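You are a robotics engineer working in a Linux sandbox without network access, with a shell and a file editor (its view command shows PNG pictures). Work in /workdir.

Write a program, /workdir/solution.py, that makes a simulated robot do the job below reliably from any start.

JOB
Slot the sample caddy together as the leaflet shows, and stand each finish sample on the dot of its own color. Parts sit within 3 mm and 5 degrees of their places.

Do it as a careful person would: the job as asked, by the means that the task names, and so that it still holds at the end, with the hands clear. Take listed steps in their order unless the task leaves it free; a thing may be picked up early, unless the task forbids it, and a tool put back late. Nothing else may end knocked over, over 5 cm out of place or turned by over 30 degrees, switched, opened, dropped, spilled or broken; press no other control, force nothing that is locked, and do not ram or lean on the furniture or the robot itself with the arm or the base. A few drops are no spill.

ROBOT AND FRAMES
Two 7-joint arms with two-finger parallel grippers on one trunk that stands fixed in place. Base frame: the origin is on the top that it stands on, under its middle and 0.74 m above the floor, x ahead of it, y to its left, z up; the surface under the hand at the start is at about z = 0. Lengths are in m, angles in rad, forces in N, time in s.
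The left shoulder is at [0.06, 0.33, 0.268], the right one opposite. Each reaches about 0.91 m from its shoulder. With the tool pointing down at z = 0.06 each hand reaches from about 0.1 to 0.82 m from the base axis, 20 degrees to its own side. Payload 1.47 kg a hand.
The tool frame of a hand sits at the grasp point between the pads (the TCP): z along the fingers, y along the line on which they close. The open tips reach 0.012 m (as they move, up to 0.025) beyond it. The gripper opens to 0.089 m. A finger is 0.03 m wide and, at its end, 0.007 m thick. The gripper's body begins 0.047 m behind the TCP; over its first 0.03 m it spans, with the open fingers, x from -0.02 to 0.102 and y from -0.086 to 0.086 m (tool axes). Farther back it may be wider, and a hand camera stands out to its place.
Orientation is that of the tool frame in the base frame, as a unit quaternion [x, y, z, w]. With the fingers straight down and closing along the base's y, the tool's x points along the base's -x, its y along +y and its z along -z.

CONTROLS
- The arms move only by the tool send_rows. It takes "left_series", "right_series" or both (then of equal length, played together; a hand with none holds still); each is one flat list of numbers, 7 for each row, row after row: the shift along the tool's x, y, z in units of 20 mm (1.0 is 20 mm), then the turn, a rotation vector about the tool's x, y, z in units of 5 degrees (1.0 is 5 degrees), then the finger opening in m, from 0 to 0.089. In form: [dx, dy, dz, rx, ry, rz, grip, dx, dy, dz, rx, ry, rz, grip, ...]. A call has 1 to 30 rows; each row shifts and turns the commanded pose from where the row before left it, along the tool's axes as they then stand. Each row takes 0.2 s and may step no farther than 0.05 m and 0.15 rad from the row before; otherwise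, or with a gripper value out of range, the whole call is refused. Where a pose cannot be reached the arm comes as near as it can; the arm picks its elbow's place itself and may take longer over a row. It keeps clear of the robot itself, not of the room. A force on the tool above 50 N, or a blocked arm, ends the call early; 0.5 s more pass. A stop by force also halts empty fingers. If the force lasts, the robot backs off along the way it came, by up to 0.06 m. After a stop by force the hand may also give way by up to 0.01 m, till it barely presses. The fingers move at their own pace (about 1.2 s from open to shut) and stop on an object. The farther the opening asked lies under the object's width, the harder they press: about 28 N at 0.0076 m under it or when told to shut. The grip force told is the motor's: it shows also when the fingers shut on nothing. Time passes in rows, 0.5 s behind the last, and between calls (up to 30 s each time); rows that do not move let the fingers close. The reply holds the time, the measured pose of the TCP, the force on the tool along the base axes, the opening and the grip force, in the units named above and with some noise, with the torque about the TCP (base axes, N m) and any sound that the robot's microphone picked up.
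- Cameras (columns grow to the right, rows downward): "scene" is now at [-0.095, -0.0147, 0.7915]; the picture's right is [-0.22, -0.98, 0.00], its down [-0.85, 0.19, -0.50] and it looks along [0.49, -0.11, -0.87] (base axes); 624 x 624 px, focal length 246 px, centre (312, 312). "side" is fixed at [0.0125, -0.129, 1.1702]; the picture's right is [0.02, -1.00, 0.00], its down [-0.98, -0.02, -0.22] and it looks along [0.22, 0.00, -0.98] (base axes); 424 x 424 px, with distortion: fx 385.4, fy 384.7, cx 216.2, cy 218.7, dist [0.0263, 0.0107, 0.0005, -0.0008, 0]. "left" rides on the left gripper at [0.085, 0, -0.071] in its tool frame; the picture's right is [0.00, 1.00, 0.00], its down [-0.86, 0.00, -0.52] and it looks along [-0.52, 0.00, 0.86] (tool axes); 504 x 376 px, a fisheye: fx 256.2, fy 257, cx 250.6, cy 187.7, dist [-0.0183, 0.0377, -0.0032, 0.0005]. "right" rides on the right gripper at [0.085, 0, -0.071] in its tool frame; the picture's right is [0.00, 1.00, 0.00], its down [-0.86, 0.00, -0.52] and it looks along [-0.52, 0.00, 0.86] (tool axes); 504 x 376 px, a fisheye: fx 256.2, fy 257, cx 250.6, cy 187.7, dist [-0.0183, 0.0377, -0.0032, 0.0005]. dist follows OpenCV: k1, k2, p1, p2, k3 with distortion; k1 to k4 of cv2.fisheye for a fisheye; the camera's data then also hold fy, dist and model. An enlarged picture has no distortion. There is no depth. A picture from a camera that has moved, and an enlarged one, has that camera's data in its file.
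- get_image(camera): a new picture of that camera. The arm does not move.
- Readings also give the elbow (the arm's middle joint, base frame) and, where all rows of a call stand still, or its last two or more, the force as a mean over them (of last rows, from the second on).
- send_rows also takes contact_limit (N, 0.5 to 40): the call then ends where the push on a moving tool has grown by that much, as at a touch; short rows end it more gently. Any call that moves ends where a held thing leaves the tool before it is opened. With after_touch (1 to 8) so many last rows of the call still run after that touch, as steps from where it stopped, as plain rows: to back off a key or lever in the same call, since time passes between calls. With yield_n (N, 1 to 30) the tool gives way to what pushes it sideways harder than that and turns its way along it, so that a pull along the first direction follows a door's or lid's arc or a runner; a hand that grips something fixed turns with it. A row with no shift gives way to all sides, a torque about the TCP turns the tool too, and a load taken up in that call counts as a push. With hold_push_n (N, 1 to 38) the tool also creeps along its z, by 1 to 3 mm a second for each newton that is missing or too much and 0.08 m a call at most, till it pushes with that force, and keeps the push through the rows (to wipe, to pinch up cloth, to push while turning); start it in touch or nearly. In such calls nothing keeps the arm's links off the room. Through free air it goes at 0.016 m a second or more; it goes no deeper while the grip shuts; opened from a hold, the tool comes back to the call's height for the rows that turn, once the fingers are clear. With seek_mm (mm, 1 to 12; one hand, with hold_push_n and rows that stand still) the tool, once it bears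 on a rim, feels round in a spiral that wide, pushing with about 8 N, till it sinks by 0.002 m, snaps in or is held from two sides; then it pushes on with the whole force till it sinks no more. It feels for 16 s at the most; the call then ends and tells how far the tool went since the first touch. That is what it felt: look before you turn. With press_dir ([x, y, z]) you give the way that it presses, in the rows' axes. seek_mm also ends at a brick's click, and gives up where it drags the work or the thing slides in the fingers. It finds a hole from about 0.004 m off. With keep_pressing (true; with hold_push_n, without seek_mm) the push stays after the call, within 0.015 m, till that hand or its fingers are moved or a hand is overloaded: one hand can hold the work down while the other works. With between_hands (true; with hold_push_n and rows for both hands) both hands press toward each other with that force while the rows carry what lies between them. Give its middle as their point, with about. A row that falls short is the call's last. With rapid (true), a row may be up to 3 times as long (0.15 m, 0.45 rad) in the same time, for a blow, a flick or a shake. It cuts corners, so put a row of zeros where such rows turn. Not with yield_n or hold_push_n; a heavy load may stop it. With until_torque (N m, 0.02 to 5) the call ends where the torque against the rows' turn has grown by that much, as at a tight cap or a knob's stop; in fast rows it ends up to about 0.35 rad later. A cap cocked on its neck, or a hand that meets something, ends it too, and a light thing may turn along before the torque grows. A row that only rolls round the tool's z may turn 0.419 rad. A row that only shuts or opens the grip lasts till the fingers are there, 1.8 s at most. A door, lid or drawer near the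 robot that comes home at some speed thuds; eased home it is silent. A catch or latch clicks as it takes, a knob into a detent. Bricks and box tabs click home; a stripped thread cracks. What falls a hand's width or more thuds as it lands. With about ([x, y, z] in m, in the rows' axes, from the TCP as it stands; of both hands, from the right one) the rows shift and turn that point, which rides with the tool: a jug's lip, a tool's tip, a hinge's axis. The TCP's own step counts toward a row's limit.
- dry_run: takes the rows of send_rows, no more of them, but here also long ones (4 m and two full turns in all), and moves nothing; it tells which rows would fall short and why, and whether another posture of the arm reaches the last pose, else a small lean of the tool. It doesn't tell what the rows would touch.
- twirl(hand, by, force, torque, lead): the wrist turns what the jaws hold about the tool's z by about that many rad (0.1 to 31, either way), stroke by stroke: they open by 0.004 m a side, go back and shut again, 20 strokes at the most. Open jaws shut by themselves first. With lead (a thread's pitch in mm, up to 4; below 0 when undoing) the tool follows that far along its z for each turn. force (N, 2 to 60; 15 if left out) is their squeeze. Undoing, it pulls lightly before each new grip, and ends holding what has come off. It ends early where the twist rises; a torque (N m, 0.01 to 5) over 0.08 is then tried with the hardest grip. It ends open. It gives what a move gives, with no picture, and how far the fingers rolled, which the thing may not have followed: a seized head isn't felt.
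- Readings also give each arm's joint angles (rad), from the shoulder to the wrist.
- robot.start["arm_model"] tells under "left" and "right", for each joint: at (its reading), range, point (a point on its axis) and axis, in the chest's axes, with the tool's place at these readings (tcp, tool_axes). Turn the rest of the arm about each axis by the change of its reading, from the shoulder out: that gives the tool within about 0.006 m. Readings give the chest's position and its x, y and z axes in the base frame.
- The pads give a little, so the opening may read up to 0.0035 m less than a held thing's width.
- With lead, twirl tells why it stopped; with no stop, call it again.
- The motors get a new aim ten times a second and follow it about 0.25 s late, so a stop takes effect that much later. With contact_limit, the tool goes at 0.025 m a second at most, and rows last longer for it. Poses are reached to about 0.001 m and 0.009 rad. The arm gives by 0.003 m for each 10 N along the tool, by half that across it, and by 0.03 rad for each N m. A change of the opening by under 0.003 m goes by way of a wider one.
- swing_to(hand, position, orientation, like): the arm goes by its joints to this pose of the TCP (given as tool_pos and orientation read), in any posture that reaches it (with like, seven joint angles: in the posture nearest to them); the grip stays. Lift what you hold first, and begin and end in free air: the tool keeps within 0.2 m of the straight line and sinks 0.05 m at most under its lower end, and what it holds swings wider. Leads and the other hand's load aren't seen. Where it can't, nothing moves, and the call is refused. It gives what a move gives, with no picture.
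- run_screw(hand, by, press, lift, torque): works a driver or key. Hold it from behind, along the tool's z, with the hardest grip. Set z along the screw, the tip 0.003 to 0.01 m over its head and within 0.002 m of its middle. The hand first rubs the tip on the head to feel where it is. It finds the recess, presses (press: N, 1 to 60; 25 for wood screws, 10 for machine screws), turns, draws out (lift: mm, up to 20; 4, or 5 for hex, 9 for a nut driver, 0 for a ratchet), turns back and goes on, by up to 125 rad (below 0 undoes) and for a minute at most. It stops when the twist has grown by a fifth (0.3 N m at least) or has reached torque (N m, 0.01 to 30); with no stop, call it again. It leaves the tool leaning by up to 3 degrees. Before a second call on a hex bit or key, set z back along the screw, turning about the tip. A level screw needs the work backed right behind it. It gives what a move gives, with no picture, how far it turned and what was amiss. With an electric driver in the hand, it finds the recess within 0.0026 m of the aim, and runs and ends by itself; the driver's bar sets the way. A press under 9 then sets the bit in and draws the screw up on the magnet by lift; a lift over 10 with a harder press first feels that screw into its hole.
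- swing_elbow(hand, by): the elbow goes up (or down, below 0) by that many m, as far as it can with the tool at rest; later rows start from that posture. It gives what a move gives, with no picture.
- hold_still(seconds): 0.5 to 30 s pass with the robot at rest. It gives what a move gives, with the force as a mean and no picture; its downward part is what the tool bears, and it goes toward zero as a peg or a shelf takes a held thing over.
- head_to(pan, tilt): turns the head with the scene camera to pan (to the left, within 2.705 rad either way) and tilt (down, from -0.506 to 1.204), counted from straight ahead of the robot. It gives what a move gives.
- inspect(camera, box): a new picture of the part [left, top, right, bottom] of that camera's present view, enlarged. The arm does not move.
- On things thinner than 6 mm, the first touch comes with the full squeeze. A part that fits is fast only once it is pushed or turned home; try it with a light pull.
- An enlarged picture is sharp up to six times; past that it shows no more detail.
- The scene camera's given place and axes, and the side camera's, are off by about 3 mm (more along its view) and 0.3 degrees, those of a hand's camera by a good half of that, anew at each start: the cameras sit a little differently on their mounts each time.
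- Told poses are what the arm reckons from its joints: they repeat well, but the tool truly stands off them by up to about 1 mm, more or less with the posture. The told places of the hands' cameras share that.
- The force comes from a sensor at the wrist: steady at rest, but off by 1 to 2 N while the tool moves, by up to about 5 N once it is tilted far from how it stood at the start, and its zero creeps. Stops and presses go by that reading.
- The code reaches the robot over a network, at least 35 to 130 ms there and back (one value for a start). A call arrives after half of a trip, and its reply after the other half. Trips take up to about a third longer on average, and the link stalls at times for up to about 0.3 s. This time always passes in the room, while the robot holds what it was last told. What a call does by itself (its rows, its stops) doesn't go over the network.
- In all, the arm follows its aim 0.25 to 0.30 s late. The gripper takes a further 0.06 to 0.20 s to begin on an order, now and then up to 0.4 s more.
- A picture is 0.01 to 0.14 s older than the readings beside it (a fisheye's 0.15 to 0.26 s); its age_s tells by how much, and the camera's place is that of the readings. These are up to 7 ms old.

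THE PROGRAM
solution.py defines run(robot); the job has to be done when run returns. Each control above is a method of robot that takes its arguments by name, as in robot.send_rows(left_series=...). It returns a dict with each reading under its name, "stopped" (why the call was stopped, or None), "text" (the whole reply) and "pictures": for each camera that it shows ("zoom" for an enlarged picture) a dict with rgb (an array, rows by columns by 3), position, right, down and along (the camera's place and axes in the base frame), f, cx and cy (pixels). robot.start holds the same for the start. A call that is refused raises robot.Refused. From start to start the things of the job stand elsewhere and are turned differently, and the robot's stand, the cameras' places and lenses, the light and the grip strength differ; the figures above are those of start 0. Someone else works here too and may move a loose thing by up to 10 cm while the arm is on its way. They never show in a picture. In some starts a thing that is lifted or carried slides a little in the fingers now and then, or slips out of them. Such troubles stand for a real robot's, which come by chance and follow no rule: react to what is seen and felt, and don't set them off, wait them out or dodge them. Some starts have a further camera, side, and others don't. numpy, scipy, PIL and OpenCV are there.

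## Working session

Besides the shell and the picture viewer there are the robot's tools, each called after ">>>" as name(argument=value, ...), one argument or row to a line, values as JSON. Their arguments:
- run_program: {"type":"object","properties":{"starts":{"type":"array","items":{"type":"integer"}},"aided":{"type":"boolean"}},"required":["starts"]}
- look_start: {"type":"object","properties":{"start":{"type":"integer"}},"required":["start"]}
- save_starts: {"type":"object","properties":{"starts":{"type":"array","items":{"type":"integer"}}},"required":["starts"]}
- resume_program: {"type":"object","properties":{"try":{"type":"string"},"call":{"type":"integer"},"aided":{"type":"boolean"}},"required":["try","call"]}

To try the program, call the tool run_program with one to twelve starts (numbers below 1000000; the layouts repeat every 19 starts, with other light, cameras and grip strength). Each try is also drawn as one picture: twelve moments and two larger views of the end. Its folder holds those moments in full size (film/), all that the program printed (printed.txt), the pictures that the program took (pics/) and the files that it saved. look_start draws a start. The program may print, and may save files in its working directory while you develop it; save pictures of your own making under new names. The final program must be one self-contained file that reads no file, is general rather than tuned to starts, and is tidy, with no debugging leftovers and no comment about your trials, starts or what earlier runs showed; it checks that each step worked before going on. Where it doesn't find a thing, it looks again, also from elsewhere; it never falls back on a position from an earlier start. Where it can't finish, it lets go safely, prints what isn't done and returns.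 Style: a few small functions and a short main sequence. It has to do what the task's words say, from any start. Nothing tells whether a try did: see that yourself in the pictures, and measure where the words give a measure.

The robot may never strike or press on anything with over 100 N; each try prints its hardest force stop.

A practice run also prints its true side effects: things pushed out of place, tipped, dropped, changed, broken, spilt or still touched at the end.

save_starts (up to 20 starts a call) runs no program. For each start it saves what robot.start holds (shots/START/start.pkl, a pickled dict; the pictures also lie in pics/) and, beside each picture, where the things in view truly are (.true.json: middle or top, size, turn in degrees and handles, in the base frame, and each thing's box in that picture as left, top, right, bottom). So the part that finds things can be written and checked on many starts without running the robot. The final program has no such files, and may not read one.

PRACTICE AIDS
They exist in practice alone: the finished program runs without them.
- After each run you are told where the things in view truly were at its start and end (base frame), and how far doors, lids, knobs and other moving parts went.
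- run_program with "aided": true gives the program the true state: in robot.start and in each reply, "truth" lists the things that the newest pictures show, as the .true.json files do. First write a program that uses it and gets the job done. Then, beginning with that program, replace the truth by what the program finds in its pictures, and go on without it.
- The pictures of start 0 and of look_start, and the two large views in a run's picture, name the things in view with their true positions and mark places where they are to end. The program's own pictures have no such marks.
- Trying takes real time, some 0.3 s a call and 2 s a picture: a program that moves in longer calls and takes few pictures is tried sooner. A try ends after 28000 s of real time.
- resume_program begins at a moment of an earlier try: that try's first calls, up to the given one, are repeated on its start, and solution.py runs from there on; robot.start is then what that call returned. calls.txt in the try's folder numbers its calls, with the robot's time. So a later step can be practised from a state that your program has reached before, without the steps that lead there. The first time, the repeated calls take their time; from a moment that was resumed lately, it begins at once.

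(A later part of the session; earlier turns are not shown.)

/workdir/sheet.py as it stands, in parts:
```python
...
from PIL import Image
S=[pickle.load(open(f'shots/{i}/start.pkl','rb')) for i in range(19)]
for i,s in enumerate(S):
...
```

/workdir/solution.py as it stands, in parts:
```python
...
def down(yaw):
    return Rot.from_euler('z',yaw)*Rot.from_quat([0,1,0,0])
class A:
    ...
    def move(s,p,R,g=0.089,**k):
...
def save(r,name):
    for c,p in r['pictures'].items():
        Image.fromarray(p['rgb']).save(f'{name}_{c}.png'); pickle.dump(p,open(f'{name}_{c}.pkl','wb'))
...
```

View /workdir/view/a.png

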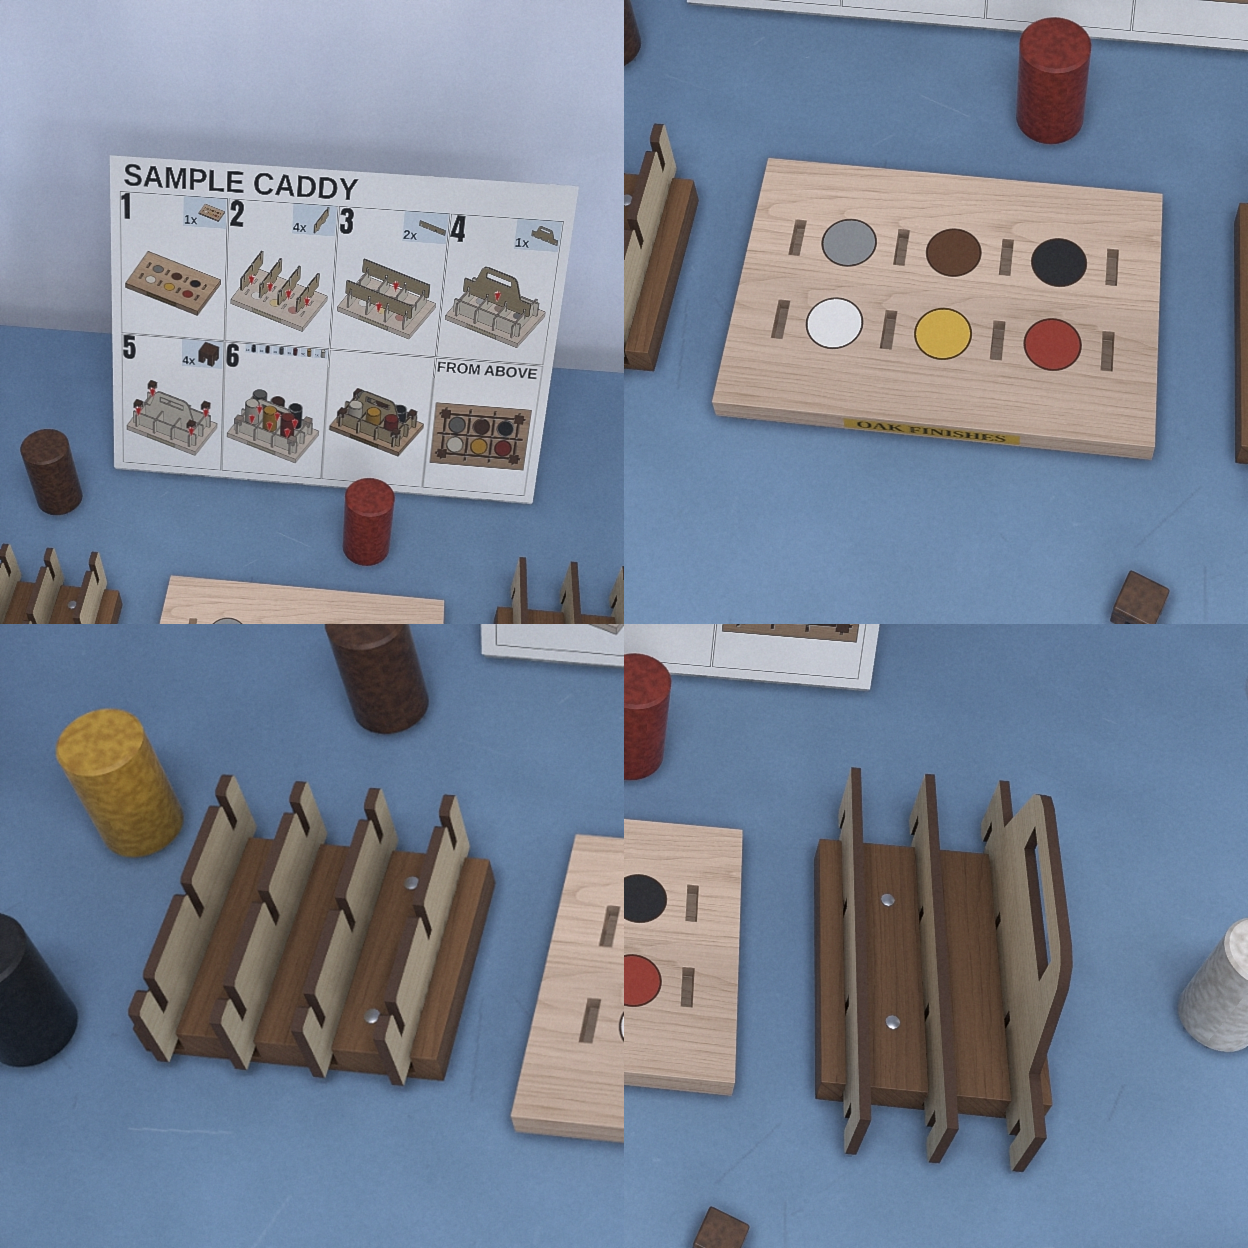

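View /workdir/runs/002_start12/film.png

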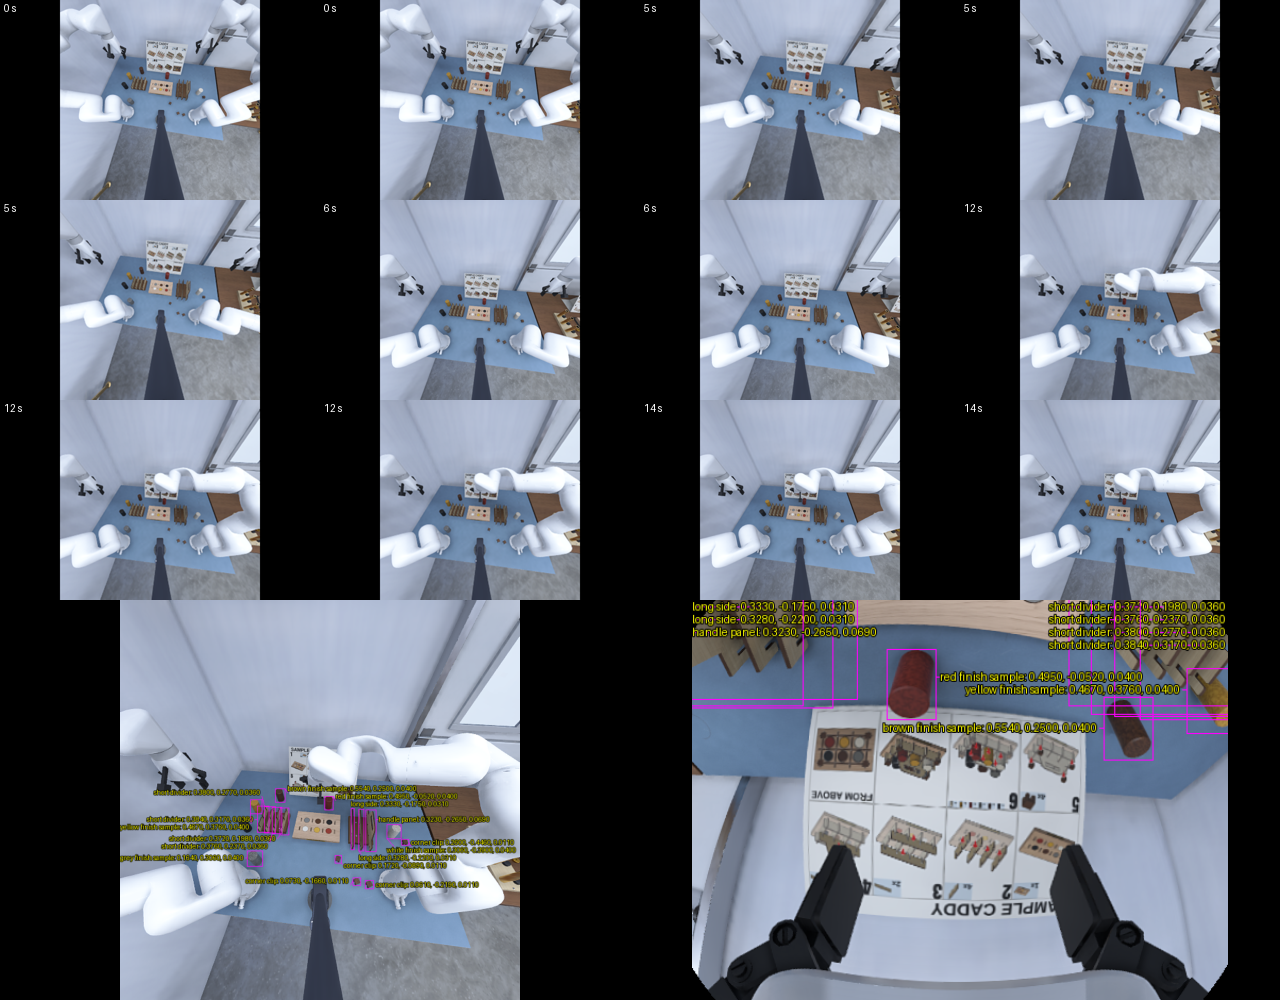

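```bash
cd /workdir; python3 - <<'E'
import re
s=open('solution.py').read()
s=s[:s.index('def run')]+'''
def zoom(robot,cam,p,X,w,nm):
    d=np.array(X)-p['position'];x,y,z=d@p['right'],d@p['down'],d@p['along']
    if p.get('model')=='fisheye':
        r=np.hypot(x,y);t=np.arctan2(r,z);k=p['dist'];td=t*(1+k[0]*t**2+k[1]*t**4+k[2]*t**6+k[3]*t**8)
        u,v=p['cx']+p['f']*td*x/r,p['cy']+p['fy']*td*y/r
    else: u,v=p['cx']+p['f']*x/z,p['cy']+p['f']*y/z
    r=robot.inspect(camera=cam,box=[int(u-w),int(v-w),int(u+w),int(v+w)]);save(r,nm)
    print(nm,r['text'],{k:(v if k!='rgb' else v.shape) for k,v in r['pictures']['zoom'].items()})
def run(robot):
    R=A(robot,'right')
    R.move([0.45,0.0,0.26],down(0)*Rot.from_euler('y',-0.5))
    r=robot.get_image(camera='right');save(r,'hand')
    k=0
    for v in (95,165):
      for u in (130,195,260,325):
        r=robot.inspect(camera='right',box=[u-42,v+20,u+42,v+104]);save(r,f'h{k}');k+=1
    # clip close up
    R.move([0.30,-0.089,0.22],down(0))
    R.move([0.17,-0.089,0.15],down(0))
    R.move([0.172,-0.089,0.06],down(0))
    r=robot.get_image(camera='right');save(r,'clip')
    zoom(robot,'right',r['pictures']['right'],[0.172,-0.089,0.011],42,'clipz')
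    R.move([0.172,-0.089,0.2],down(0))
    R.move([0.33,0.02,0.15],down(0))
    r=robot.get_image(camera='right');save(r,'base')
    zoom(robot,'right',r['pictures']['right'],[0.353,0.02,0.015],170,'basez')
    zoom(robot,'right',r['pictures']['right'],[0.33,-0.01,0.015],42,'basez2')
    R.move([0.33,0.05,0.18],down(np.pi/2))
    r=robot.get_image(camera='right');save(r,'div')
    zoom(robot,'right',r['pictures']['right'],[0.372,0.198,0.04],90,'divz')
    R.move([0.33,0.0,0.2],down(0))
    R.move([0.33,-0.05,0.2],down(-np.pi/2))
    r=robot.get_image(camera='right');save(r,'long')
    zoom(robot,'right',r['pictures']['right'],[0.333,-0.2,0.05],130,'longz')
'''
open('solution.py','w').write(s)
E
```

```text
(no output)
```

>>> run_program(
  starts=[12],
)

```text
start 12: the program crashed; ended at 26 s after 27 calls; force stops 0; side effects: none; picture: runs/003_start12/film.png
truly, at the start (base frame, m): short divider middle [0.372, 0.198, 0.036], turned -6.0 degrees; short divider middle [0.376, 0.237, 0.036], turned -6.0 degrees; short divider middle [0.38, 0.277, 0.036], turned -6.0 degrees; short divider middle [0.384, 0.317, 0.036], turned -6.0 degrees; long side middle [0.333, -0.175, 0.031], turned -6.0 degrees; long side middle [0.328, -0.22, 0.031], turned -6.0 degrees; handle panel middle [0.323, -0.265, 0.069], turned -6.0 degrees; corner clip middle [0.061, -0.219, 0.011], turned 23.0 degrees; corner clip middle [0.26, -0.446, 0.011], turned 177.0 degrees; corner clip middle [0.172, -0.089, 0.011], turned -27.0 degrees; corner clip middle [0.073, -0.166, 0.011], turned -159.0 degrees; white finish sample middle [0.306, -0.39, 0.04], turned 96.0 degrees; yellow finish sample middle [0.467, 0.376, 0.04], turned -146.0 degrees; red finish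 sample middle [0.495, -0.052, 0.04], turned 59.0 degrees; grey finish sample middle [0.164, 0.306, 0.04], turned 17.0 degrees; brown finish sample middle [0.554, 0.25, 0.04], turned 76.0 degrees
truly, at the end (base frame, m): short divider middle [0.372, 0.198, 0.036], turned -6.0 degrees; short divider middle [0.376, 0.237, 0.036], turned -6.0 degrees; short divider middle [0.38, 0.277, 0.036], turned -6.0 degrees; short divider middle [0.384, 0.317, 0.036], turned -6.0 degrees; long side middle [0.333, -0.175, 0.031], turned -6.0 degrees; long side middle [0.328, -0.22, 0.031], turned -6.0 degrees; handle panel middle [0.323, -0.265, 0.069], turned -6.0 degrees; corner clip middle [0.061, -0.219, 0.011], turned 23.0 degrees; corner clip middle [0.26, -0.446, 0.011], turned 177.0 degrees; corner clip middle [0.172, -0.089, 0.011], turned -27.0 degrees; corner clip middle [0.073, -0.166, 0.011], turned -159.0 degrees; white finish sample middle [0.306, -0.39, 0.04], turned 96.0 degrees; yellow finish sample middle [0.467, 0.376, 0.04], turned -146.0 degrees; red finish sample middle [0.495, -0.052, 0.04], turned 59.0 degrees; grey finish sample middle [0.164, 0.306, 0.04], turned 17.0 degrees; brown finish sample middle [0.554, 0.25, 0.04], turned 76.0 degrees
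40.3, 'age_s': 0.2, 'rgb': (504, 504, 3)}
clock: 22.3
left_tool_pos: [0.4514, 0.3683, 0.306]
left_orientation: [0.0, 1.0, 0.0, 0.0]
left_ft_force: [-0.2, 0.1, 0.1]
left_moment: [-0.01, -0.02, 0.0]
left_finger_gap: 0.0888
left_finger_force: 0.0
left_joint angles: [1.312, -0.764, -1.016, 2.07, -0.628, 1.546, -2.672]
left_elbow: [0.0563, 0.518, 0.4989]
right_tool_pos: [0.3298, -0.0009, 0.1991]
right_orientation: [0.0, 1.0, -0.001, 0.004]
right_ft_force: [0.1, 0.0, -0.4]
right_moment: [-0.03, 0.01, 0.01]
right_finger_gap: 0.0888
right_finger_force: 0.1
right_joint angles: [2.403, -0.674, -1.312, 2.208, -0.703, 1.227, -1.707]
right_elbow: [0.222, -0.408, 0.5051]
right joints allow a turn about the tool's z of: [5.236, -1.571]
chest position: [-0.0, 0.0001, 0.268]
chest axes: [[1.0, 0.0, 0.0], [0.0, 1.0, 0.0], [0.0, 0.0, 1.0]]
head pan, tilt: [0.047, 1.189] []
clock: 25.4
left_tool_pos: [0.4514, 0.3683, 0.306]
left_orientation: [0.0, 1.0, 0.0, 0.0]
left_ft_force: [-0.1, 0.0, 0.1]
left_moment: [-0.01, 0.0, 0.01]
left_finger_gap: 0.0888
left_finger_force: 0.1
left_joint angles: [1.312, -0.764, -1.016, 2.07, -0.628, 1.546, -2.672]
left_elbow: [0.0563, 0.518, 0.4989]
right_tool_pos: [0.3301, -0.05, 0.2006]
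right_orientation: [0.708, 0.706, -0.002, -0.002]
right_ft_force: [-0.5, 0.2, -0.3]
right_moment: [-0.03, -0.08, 0.01]
right_finger_gap: 0.0888
right_finger_force: 0.1
right_joint angles: [1.93, -0.48, -1.028, 2.347, -0.454, 1.103, -0.393]
right_elbow: [0.1411, -0.4179, 0.5409]
right joints allow a turn about the tool's z of: [3.665, -3.142]
chest position: [-0.0, 0.0001, 0.268]
chest axes: [[1.0, 0.0, 0.0], [0.0, 1.0, 0.0], [0.0, 0.0, 1.0]]
head pan, tilt: [0.047, 1.189] []
Traceback (most recent call last):
  File "solution.py", line 58, in run
    zoom(robot,'right',r['pictures']['right'],[0.333,-0.2,0.05],130,'longz')
    ~~~~^^^^^^^^^^^^^^^^^^^^^^^^^^^^^^^^^^^^^^^^^^^^^^^^^^^^^^^^^^^^^^^^^^^^
  File "solution.py", line 31, in zoom
    r=robot.inspect(camera=cam,box=[int(u-w),int(v-w),int(u+w),int(v+w)]);save(r,nm)
Refused: 388 is not a number from 0 to 376
```

```bash
cd /workdir/runs/003_start12; grep -v -E "^(left|chest|head|right_(ft|mom|fing))" printed.txt | cut -c1-200 | head -90; python3 -c "
from PIL import Image
import numpy as np
a=[np.array(Image.open(f'h{n}_zoom.png')) for n in range(8)]
Image.fromarray(np.vstack([np.hstack(a[:4]),np.hstack(a[4:])])[::-1,::-1]).save('/workdir/view/a.png')
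a=[np.array(Image.open(f'{n}_zoom.png')) for n in ['clipz','basez','basez2','divz']]
b=[np.array(Image.open(f'{n}_right.png')) for n in ['clip','base','div','long']]
Image.fromarray(np.vstack([np.hstack(a),np.hstack(b)])).save('/workdir/view/b.png')
"
```

```text
clock: 2.6
right_tool_pos: [0.449, -0.0002, 0.2603]
right_orientation: [0.0, 0.969, 0.001, 0.249]
right_joint angles: [2.253, -0.44, -1.264, 2.147, -0.998, 1.051, -1.689]
right_elbow: [0.168, -0.3838, 0.54]
right joints allow a turn about the tool's z of: [4.887, -1.396]
clock: 7.0
right_tool_pos: [0.3001, -0.0889, 0.2209]
right_orientation: [-0.001, 1.0, 0.001, 0.002]
right_joint angles: [1.986, -0.866, -0.963, 2.431, -0.696, 1.36, -1.735]
right_elbow: [0.1821, -0.4988, 0.481]
right joints allow a turn about the tool's z of: [5.411, -1.745]
clock: 9.2
right_tool_pos: [0.1706, -0.0885, 0.1508]
right_orientation: [0.001, 1.0, -0.003, -0.005]
right_joint angles: [1.991, -0.908, -0.831, 2.784, -0.672, 1.173, -1.436]
right_elbow: [0.1809, -0.505, 0.4761]
right joints allow a turn about the tool's z of: [6.109, -2.094]
clock: 11.3
right_tool_pos: [0.1711, -0.0894, 0.0601]
right_orientation: [0.0, 1.0, 0.003, 0.003]
right_joint angles: [2.058, -0.641, -1.108, 2.902, -0.881, 0.77, -1.384]
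right_elbow: [0.1749, -0.4459, 0.517]
right joints allow a turn about the tool's z of: [5.585, -1.92]
clipz 5.83 times; it has an f, cx and cy of its own {'position': array([ 0.0864, -0.0896,  0.129 ]), 'right': array([-6.0e-04,  1.0e+00,  4.5e-03]), 'down': array([ 0.8526, -0.0019,  0.5227]), 'along'
clock: 13.3
right_tool_pos: [0.1724, -0.0891, 0.1995]
right_orientation: [0.0, 1.0, 0.001, -0.001]
right_joint angles: [1.995, -0.969, -0.721, 2.691, -0.593, 1.325, -1.449]
right_elbow: [0.1819, -0.515, 0.4671]
right joints allow a turn about the tool's z of: [6.109, -2.269]
clock: 14.9
right_tool_pos: [0.3303, 0.0205, 0.1493]
right_orientation: [-0.001, 1.0, -0.004, -0.003]
right_joint angles: [2.583, -0.517, -1.564, 2.222, -0.614, 1.026, -1.768]
right_elbow: [0.21, -0.3619, 0.5229]
right joints allow a turn about the tool's z of: [5.236, -1.571]
basez 1.00 times; it has an f, cx and cy of its own {'position': array([0.2461, 0.021 , 0.2189]), 'right': array([-0.0015,  1.    , -0.0059]), 'down': array([0.8562, 0.0044, 0.5168]), 'along': array([
basez2 5.62 times; it has an f, cx and cy of its own {'position': array([0.246 , 0.0206, 0.2188]), 'right': array([-0.0013,  1.    , -0.0054]), 'down': array([0.856 , 0.0039, 0.517 ]), 'along': array(
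clock: 18.8
right_tool_pos: [0.3297, 0.0506, 0.1806]
right_orientation: [-0.707, 0.707, 0.002, 0.002]
right_joint angles: [2.738, -0.97, -1.429, 2.059, -0.976, 1.401, -3.063]
right_elbow: [0.2991, -0.375, 0.4398]
right joints allow a turn about the tool's z of: [6.283, 0.0]
divz 2.22 times; it has an f, cx and cy of its own {'position': array([ 0.3304, -0.0349,  0.2493]), 'right': array([-1.    ,  0.0015, -0.0017]), 'down': array([3.000e-04, 8.540e-01, 5.203e-01]), 'alon
clock: 22.3
right_tool_pos: [0.3298, -0.0009, 0.1991]
right_orientation: [0.0, 1.0, -0.001, 0.004]
right_joint angles: [2.403, -0.674, -1.312, 2.208, -0.703, 1.227, -1.707]
right_elbow: [0.222, -0.408, 0.5051]
right joints allow a turn about the tool's z of: [5.236, -1.571]
clock: 25.4
right_tool_pos: [0.3301, -0.05, 0.2006]
right_orientation: [0.708, 0.706, -0.002, -0.002]
right_joint angles: [1.93, -0.48, -1.028, 2.347, -0.454, 1.103, -0.393]
right_elbow: [0.1411, -0.4179, 0.5409]
right joints allow a turn about the tool's z of: [3.665, -3.142]
Traceback (most recent call last):
  File "solution.py", line 58, in run
    zoom(robot,'right',r['pictures']['right'],[0.333,-0.2,0.05],130,'longz')
    ~~~~^^^^^^^^^^^^^^^^^^^^^^^^^^^^^^^^^^^^^^^^^^^^^^^^^^^^^^^^^^^^^^^^^^^^
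  File "solution.py", line 31, in zoom
    r=robot.inspect(camera=cam,box=[int(u-w),int(v-w),int(u+w),int(v+w)]);save(r,nm)
Refused: 388 is not a number from 0 to 376
```

View /workdir/view/a.png

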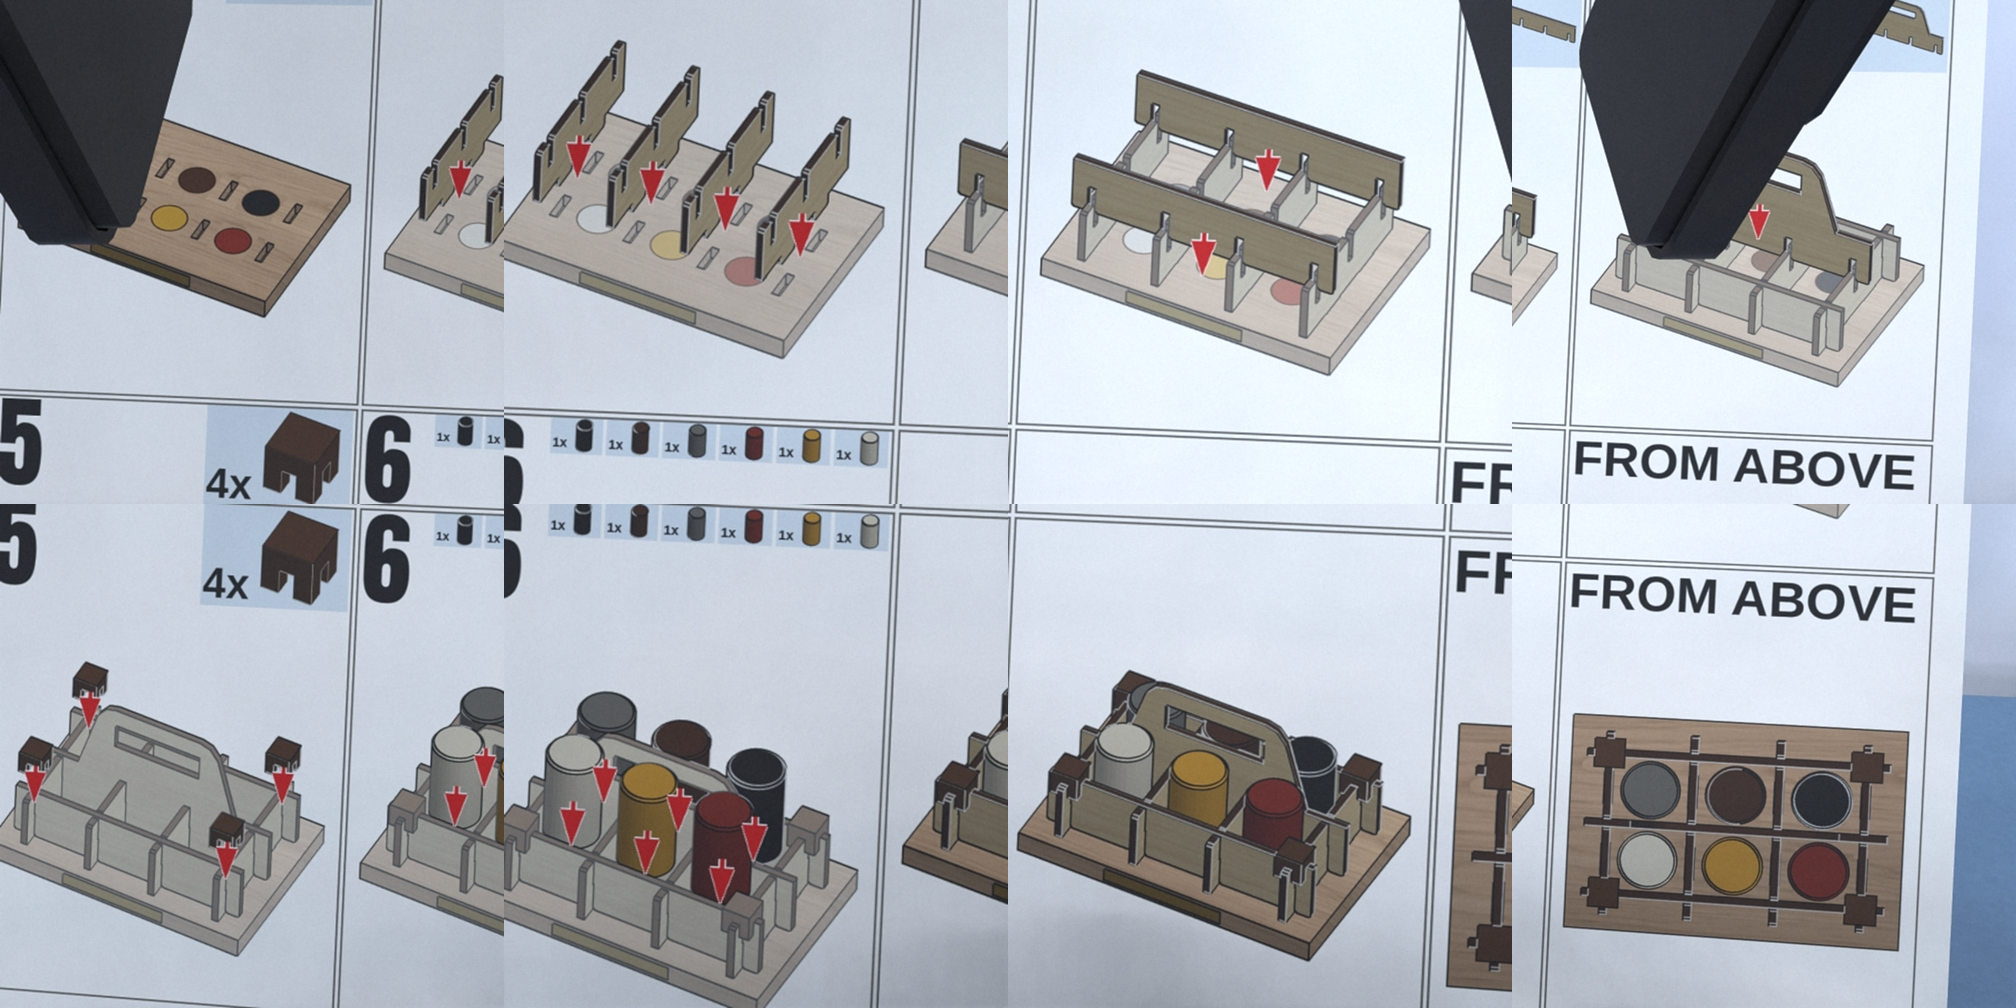

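View /workdir/view/b.png

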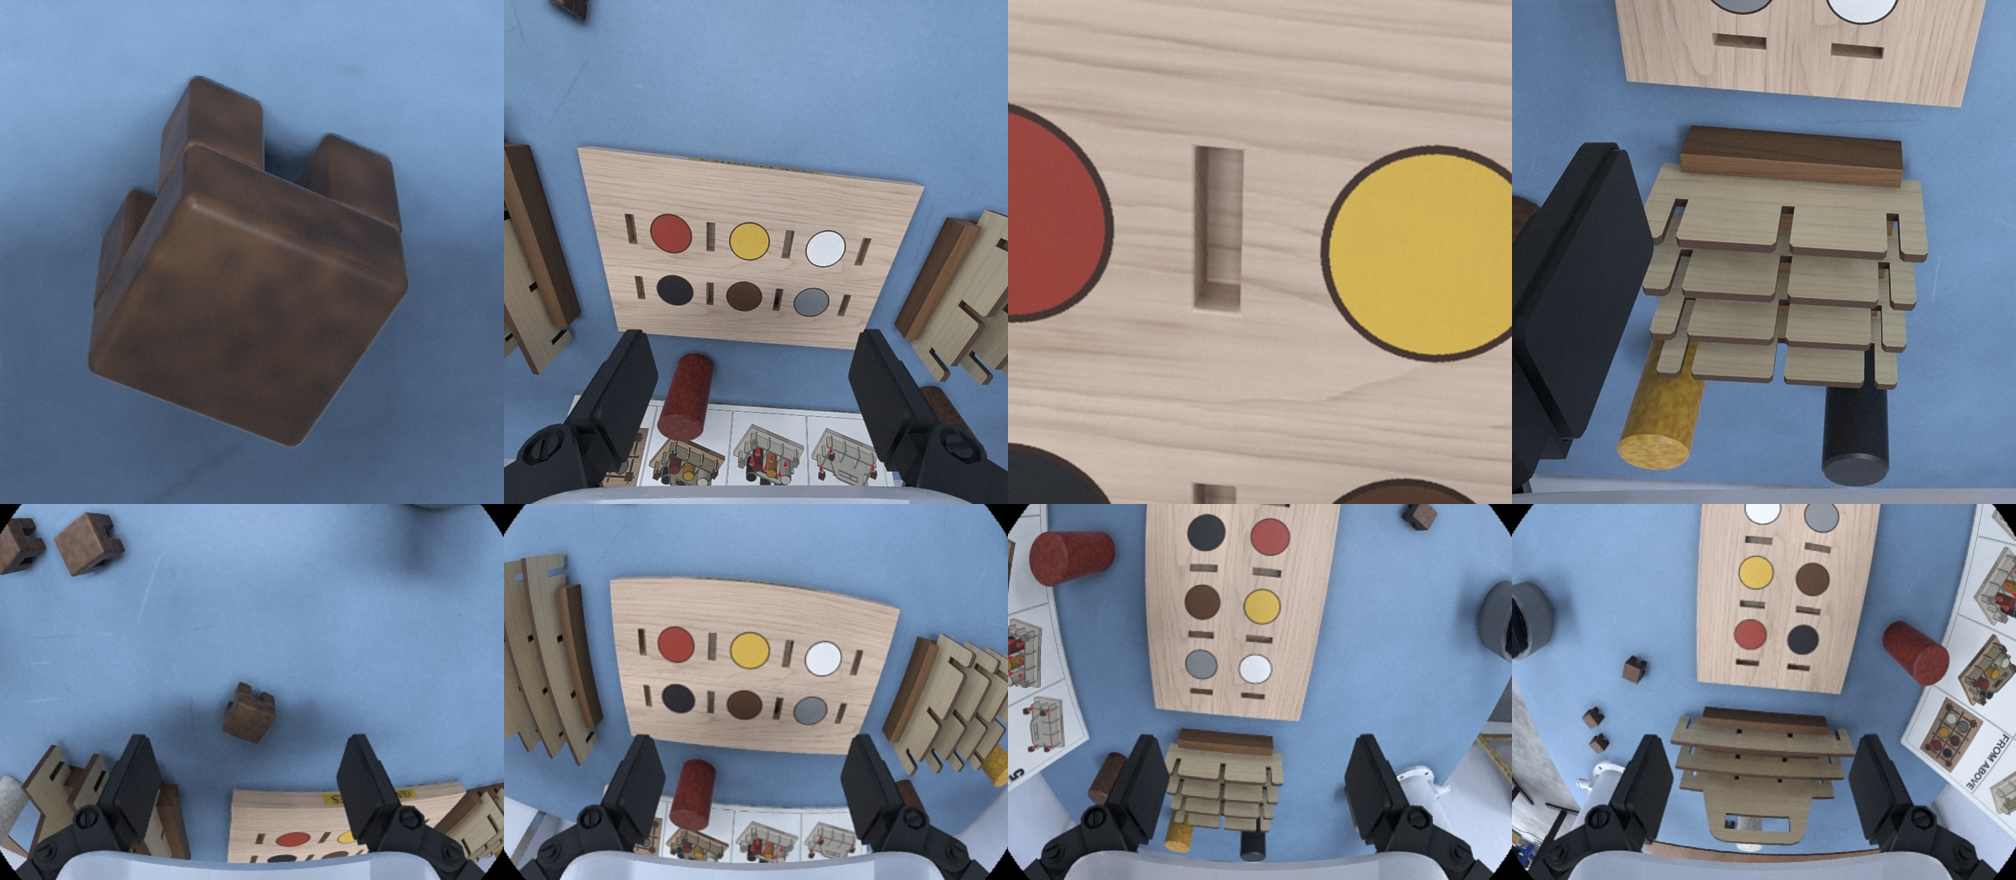

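```bash
cd /workdir; cat > cam.py <<'E'
import numpy as np,cv2,pickle
def project(p,X):
    d=np.asarray(X,float)-p['position']
    x,y,z=d@p['right'],d@p['down'],d@p['along']
    fy=p.get('fy',p['f'])
    if p.get('model')=='fisheye':
        r=np.maximum(np.hypot(x,y),1e-9);t=np.arctan2(r,z);k=p['dist']
        s=t*(1+k[0]*t**2+k[1]*t**4+k[2]*t**6+k[3]*t**8)/r
        a,b=x*s,y*s
    else:
        z=np.maximum(z,1e-6);a,b=x/z,y/z
        if p.get('model')=='radial':
            k1,k2,p1,p2,k3=p['dist'];r2=a*a+b*b;s=1+k1*r2+k2*r2*r2+k3*r2**3
            a,b=a*s+2*p1*a*b+p2*(r2+2*a*a),b*s+p1*(r2+2*b*b)+2*p2*a*b
    return np.stack([p['cx']+p['f']*a,p['cy']+fy*b],-1)
def plan(p,z,x0,x1,y0,y1,res):
    xs=np.arange(x1,x0,-res);ys=np.arange(y1,y0,-res)
    X=np.stack(list(np.meshgrid(xs,ys,indexing='ij'))+[np.full((len(xs),len(ys)),z)],-1)
    uv=project(p,X).astype(np.float32)-0.5
    return cv2.remap(p['rgb'],uv[...,0],uv[...,1],cv2.INTER_CUBIC)
def grid(im,x1,y1,res,step=0.1):
    im=im.copy()
    for k in range(-30,30):
        r=int(round((x1-k*step)/res));c=int(round((y1-k*step)/res))
        if 0<=r<im.shape[0]: im[r,::4]=(255,255,0);cv2.putText(im,f'{k*step:.2f}',(0,r),0,0.4,(255,255,0))
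        if 0<=c<im.shape[1]: im[::4,c]=(255,255,0);cv2.putText(im,f'{k*step:.2f}',(c,10),0,0.4,(255,255,0))
    return im
E
python3 - <<'E'
from cam import *
from PIL import Image
ims=[]
for i in [1,0,12,14,2,6]:
    s=pickle.load(open(f'shots/{i}/start.pkl','rb'))
    im=grid(plan(s['pictures']['scene'],0,-0.3,1.0,-0.95,1.05,0.002),1.0,1.05,0.002)
    cv2.putText(im,str(i),(40,50),0,1,(255,0,0),2)
    ims.append(im)
Image.fromarray(np.vstack([np.hstack(ims[k:k+2]) for k in (0,2,4)])).save('view/a.png')
E
```

```text
(no output)
```

View /workdir/view/a.png

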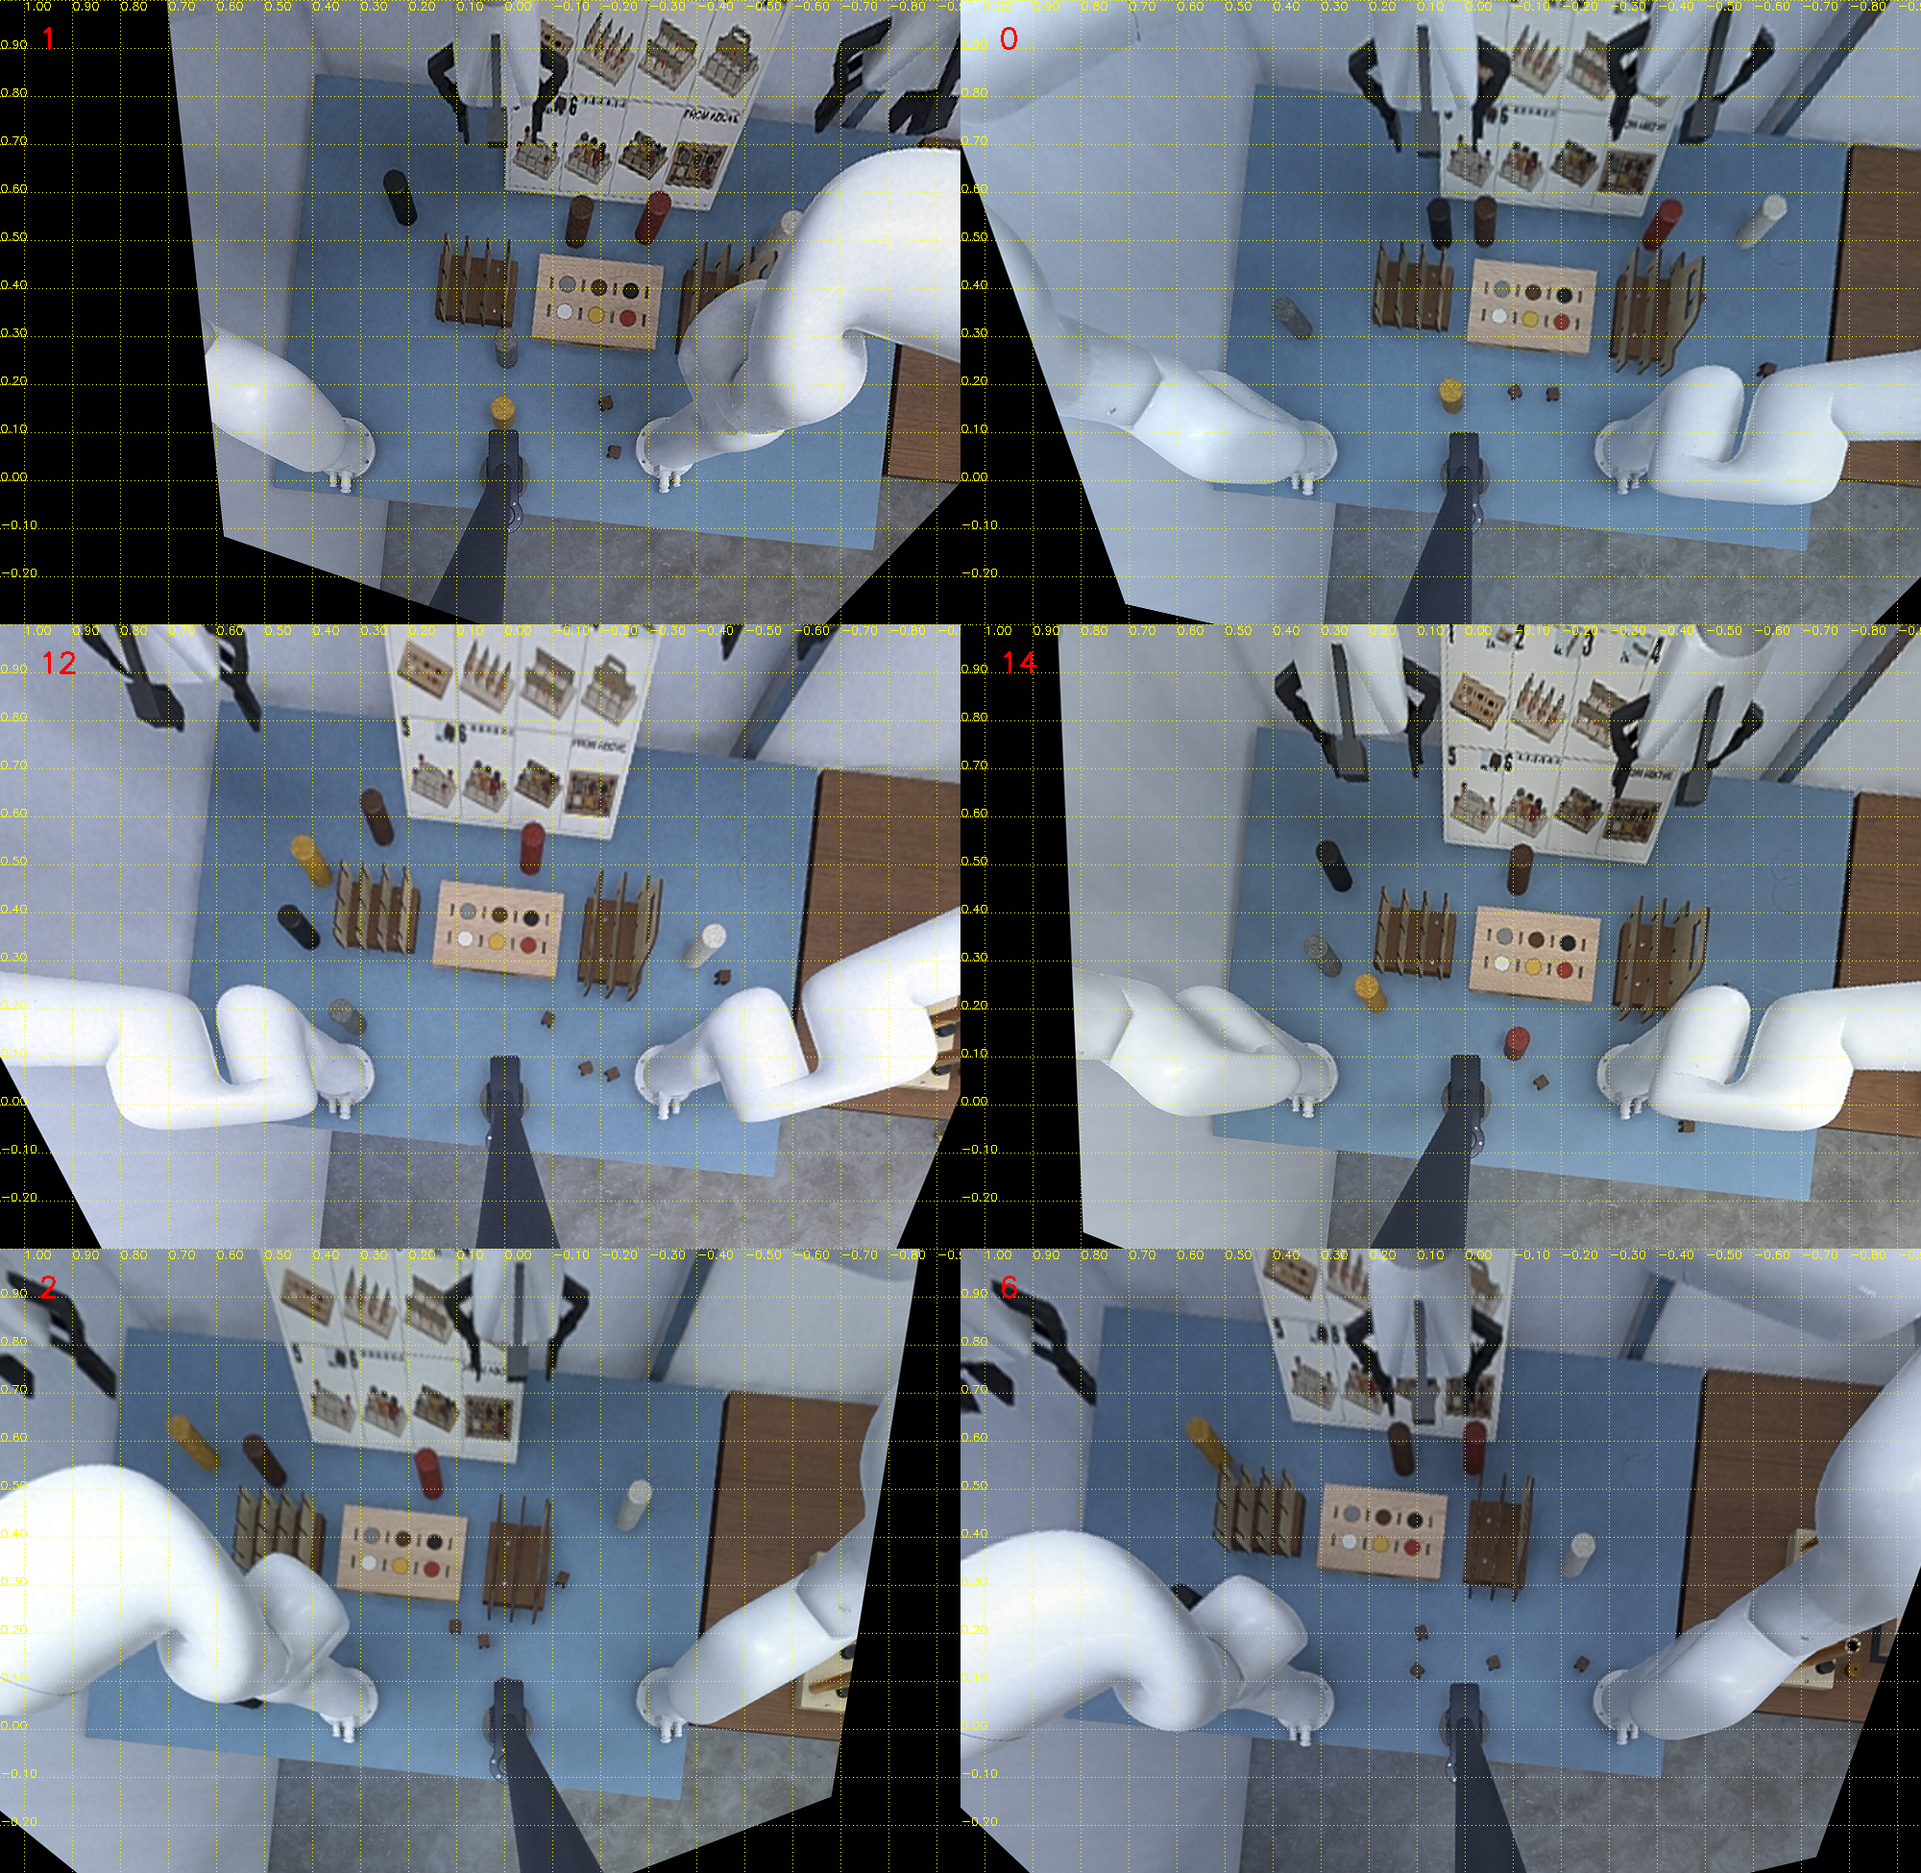

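```bash
cd /workdir; cat > kin.py <<'E'
import numpy as np
from scipy.spatial.transform import Rotation as Rot
def down(yaw):
    return (Rot.from_euler('z',yaw)*Rot.from_quat([0,1,0,0])).as_matrix()
def rod(a,t):
    K=np.array([[0,-a[2],a[1]],[a[2],0,-a[0]],[-a[1],a[0],0]])
    return np.eye(3)+np.sin(t)*K+(1-np.cos(t))*K@K
class Kin:
    def __init__(s,start,h):
        m=start['arm_model'][h];c=np.array(start['chest position']);A=np.array(start['chest axes']).T
        s.at=np.array(m['at']);s.rng=np.array(m['range'])
        s.pt=np.array(m['point'])@A.T+c;s.ax=np.array(m['axis'])@A.T;s.ax/=np.linalg.norm(s.ax,axis=1)[:,None]
        s.tcp=A@np.array(m['tcp'])+c;s.R=A@np.array(m['tool_axes']).T
    def frames(s,q):
        R=np.eye(3);t=np.zeros(3);out=[]
        for p,a,d in zip(s.pt,s.ax,q-s.at):
            Q=rod(a,d);t=t+R@(p-Q@p);R=R@Q;out.append((R,t))
        return out
    def fk(s,q):
        F=s.frames(np.array(q));R,t=F[-1]
        p=R@s.tcp+t
        pts=np.array([r@x+u for (r,u),x in zip(F,s.pt)]);ax=np.array([r@x for (r,u),x in zip(F,s.ax)])
        J=np.vstack([np.cross(ax,p-pts).T,ax.T])
        return p,R@s.R,J,pts,ax
    def ik(s,p,R,q,n=50):
        q=np.array(q,float)
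        for _ in range(n):
            a,B,J,_,_=s.fk(q)
            e=np.r_[p-a,Rot.from_matrix(R@B.T).as_rotvec()]
            if np.linalg.norm(e)<1e-5:break
            dq=J.T@np.linalg.solve(J@J.T+1e-4*np.eye(6),e)
            q=np.clip(q+dq*min(1,0.3/np.abs(dq).max()),s.rng[:,0],s.rng[:,1])
        return q,np.linalg.norm(e)
E
python3 - <<'E'
from kin import *
import pickle
np.set_printoptions(precision=4,suppress=True,linewidth=150)
for i in (0,12):
  s=pickle.load(open(f'shots/{i}/start.pkl','rb'))
  for h in ('left','right'):
    k=Kin(s,h);p,R,J,pts,ax=k.fk(np.zeros(7));print(h,p,R.ravel());print(np.hstack([pts,ax]))
k=Kin(s,'right')
Q=[[1.897, -0.859, -1.321, 1.716, -0.827, 1.663, -2.543],[2.253, -0.44, -1.264, 2.147, -0.998, 1.051, -1.689],[1.986, -0.866, -0.963, 2.431, -0.696, 1.36, -1.735],[1.991, -0.908, -0.831, 2.784, -0.672, 1.173, -1.436],[2.058, -0.641, -1.108, 2.902, -0.881, 0.77, -1.384],[1.995, -0.969, -0.721, 2.691, -0.593, 1.325, -1.449],[2.583, -0.517, -1.564, 2.222, -0.614, 1.026, -1.768],[2.738, -0.97, -1.429, 2.059, -0.976, 1.401, -3.063],[2.403, -0.674, -1.312, 2.208, -0.703, 1.227, -1.707],[1.93, -0.48, -1.028, 2.347, -0.454, 1.103, -0.393]]
for a,b in zip(Q,Q[1:]):
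    p0,R0=k.fk(a)[:2];p1,R1=k.fk(b)[:2];q=a;rv=Rot.from_matrix(R0.T@R1).as_rotvec()
    for t in np.linspace(0,1,20): q,e=k.ik(p0+(p1-p0)*t,R0@Rot.from_rotvec(rv*t).as_matrix(),q)
    print(p1,np.array(b)-q)
E
```

```text
left [-0.0413  0.33    1.1502] [-1.      0.0003 -0.     -0.0003 -1.     -0.     -0.     -0.      1.    ]
[[ 0.0599  0.33    0.2678  0.      0.     -1.    ]
 [ 0.0599  0.33    0.2678 -0.0004  1.      0.    ]
 [ 0.0599  0.33    0.5609 -0.      0.     -1.    ]
 [ 0.1123  0.3301  0.5608 -0.0005  1.      0.    ]
 [ 0.0348  0.33    0.9034  0.0001  0.0001 -1.    ]
 [ 0.0348  0.33    0.9034 -0.0004  1.      0.    ]
 [-0.0413  0.33    1.0004  0.      0.     -1.    ]]
right [-0.0409 -0.3301  1.1501] [-1.      0.0005 -0.0001 -0.0005 -1.     -0.0001 -0.0001 -0.0001  1.    ]
[[ 0.0601 -0.33    0.2678  0.      0.      1.    ]
 [ 0.0601 -0.33    0.2678 -0.0004  1.     -0.    ]
 [ 0.0601 -0.33    0.5608 -0.0001 -0.      1.    ]
 [ 0.1126 -0.33    0.5608 -0.0004  1.      0.0001]
 [ 0.035  -0.3299  0.9033 -0.0002 -0.0001  1.    ]
 [ 0.035  -0.3299  0.9033 -0.0004  1.      0.0001]
 [-0.041  -0.33    1.0003 -0.0001 -0.0001  1.    ]]
left [-0.0409  0.3301  1.1503] [-1.      0.0001  0.0001 -0.0001 -1.      0.      0.0001  0.      1.    ]
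[[ 0.06    0.3301  0.268   0.      0.     -1.    ]
 [ 0.06    0.3301  0.268  -0.0001  1.     -0.    ]
 [ 0.0601  0.3301  0.561  -0.0001 -0.     -1.    ]
 [ 0.1125  0.3302  0.561  -0.0001  1.      0.    ]
 [ 0.035   0.3301  0.9035 -0.0001  0.     -1.    ]
 [ 0.035   0.3301  0.9035 -0.0001  1.      0.    ]
 [-0.041   0.3301  1.0005 -0.0001 -0.     -1.    ]]
right [-0.0408 -0.3299  1.1503] [-1.     -0.0001 -0.0001  0.0001 -1.      0.0001 -0.0001  0.0001  1.    ]
[[ 0.06   -0.3299  0.268   0.      0.      1.    ]
 [ 0.06   -0.3299  0.268   0.0001  1.     -0.    ]
 [ 0.06   -0.3299  0.561   0.      0.      1.    ]
 [ 0.1126 -0.3299  0.561   0.0001  1.     -0.    ]
 [ 0.0351 -0.3299  0.9035 -0.0001  0.0001  1.    ]
 [ 0.0351 -0.3299  0.9035  0.0001  1.     -0.0001]
 [-0.0409 -0.3298  1.0005 -0.0001  0.0001  1.    ]]
[ 0.4494 -0.0004  0.2602] [ 0.0024 -0.003  -0.0009 -0.0003 -0.0027  0.0025  0.0015]
[ 0.3004 -0.0889  0.2213] [-0.0026  0.0027  0.0012  0.0003  0.0022 -0.002  -0.0021]
[ 0.171  -0.0886  0.1508] [ 0.0004 -0.0003 -0.0003 -0.     -0.0003  0.0003  0.0003]
[ 0.1718 -0.089   0.0602] [ 0.0015 -0.0015 -0.0017 -0.0002 -0.0018  0.0013  0.0013]
[ 0.1722 -0.0886  0.2   ] [-0.0005  0.0004  0.0004  0.0001  0.0004 -0.0003 -0.0004]
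[0.3303 0.0212 0.1498] [ 0.     -0.0003  0.0001 -0.     -0.0003  0.0002  0.0002]
[0.3299 0.0511 0.1809] [-0.0035  0.0173 -0.0062  0.0017  0.0129 -0.0135 -0.0087]
[ 0.3301 -0.0007  0.1994] [-0.0021  0.0045  0.0002  0.0005  0.0039 -0.0029 -0.003 ]
[ 0.331  -0.0501  0.2011] [-0.0092  0.0068  0.0069  0.0007  0.0077 -0.0034 -0.0063]
```

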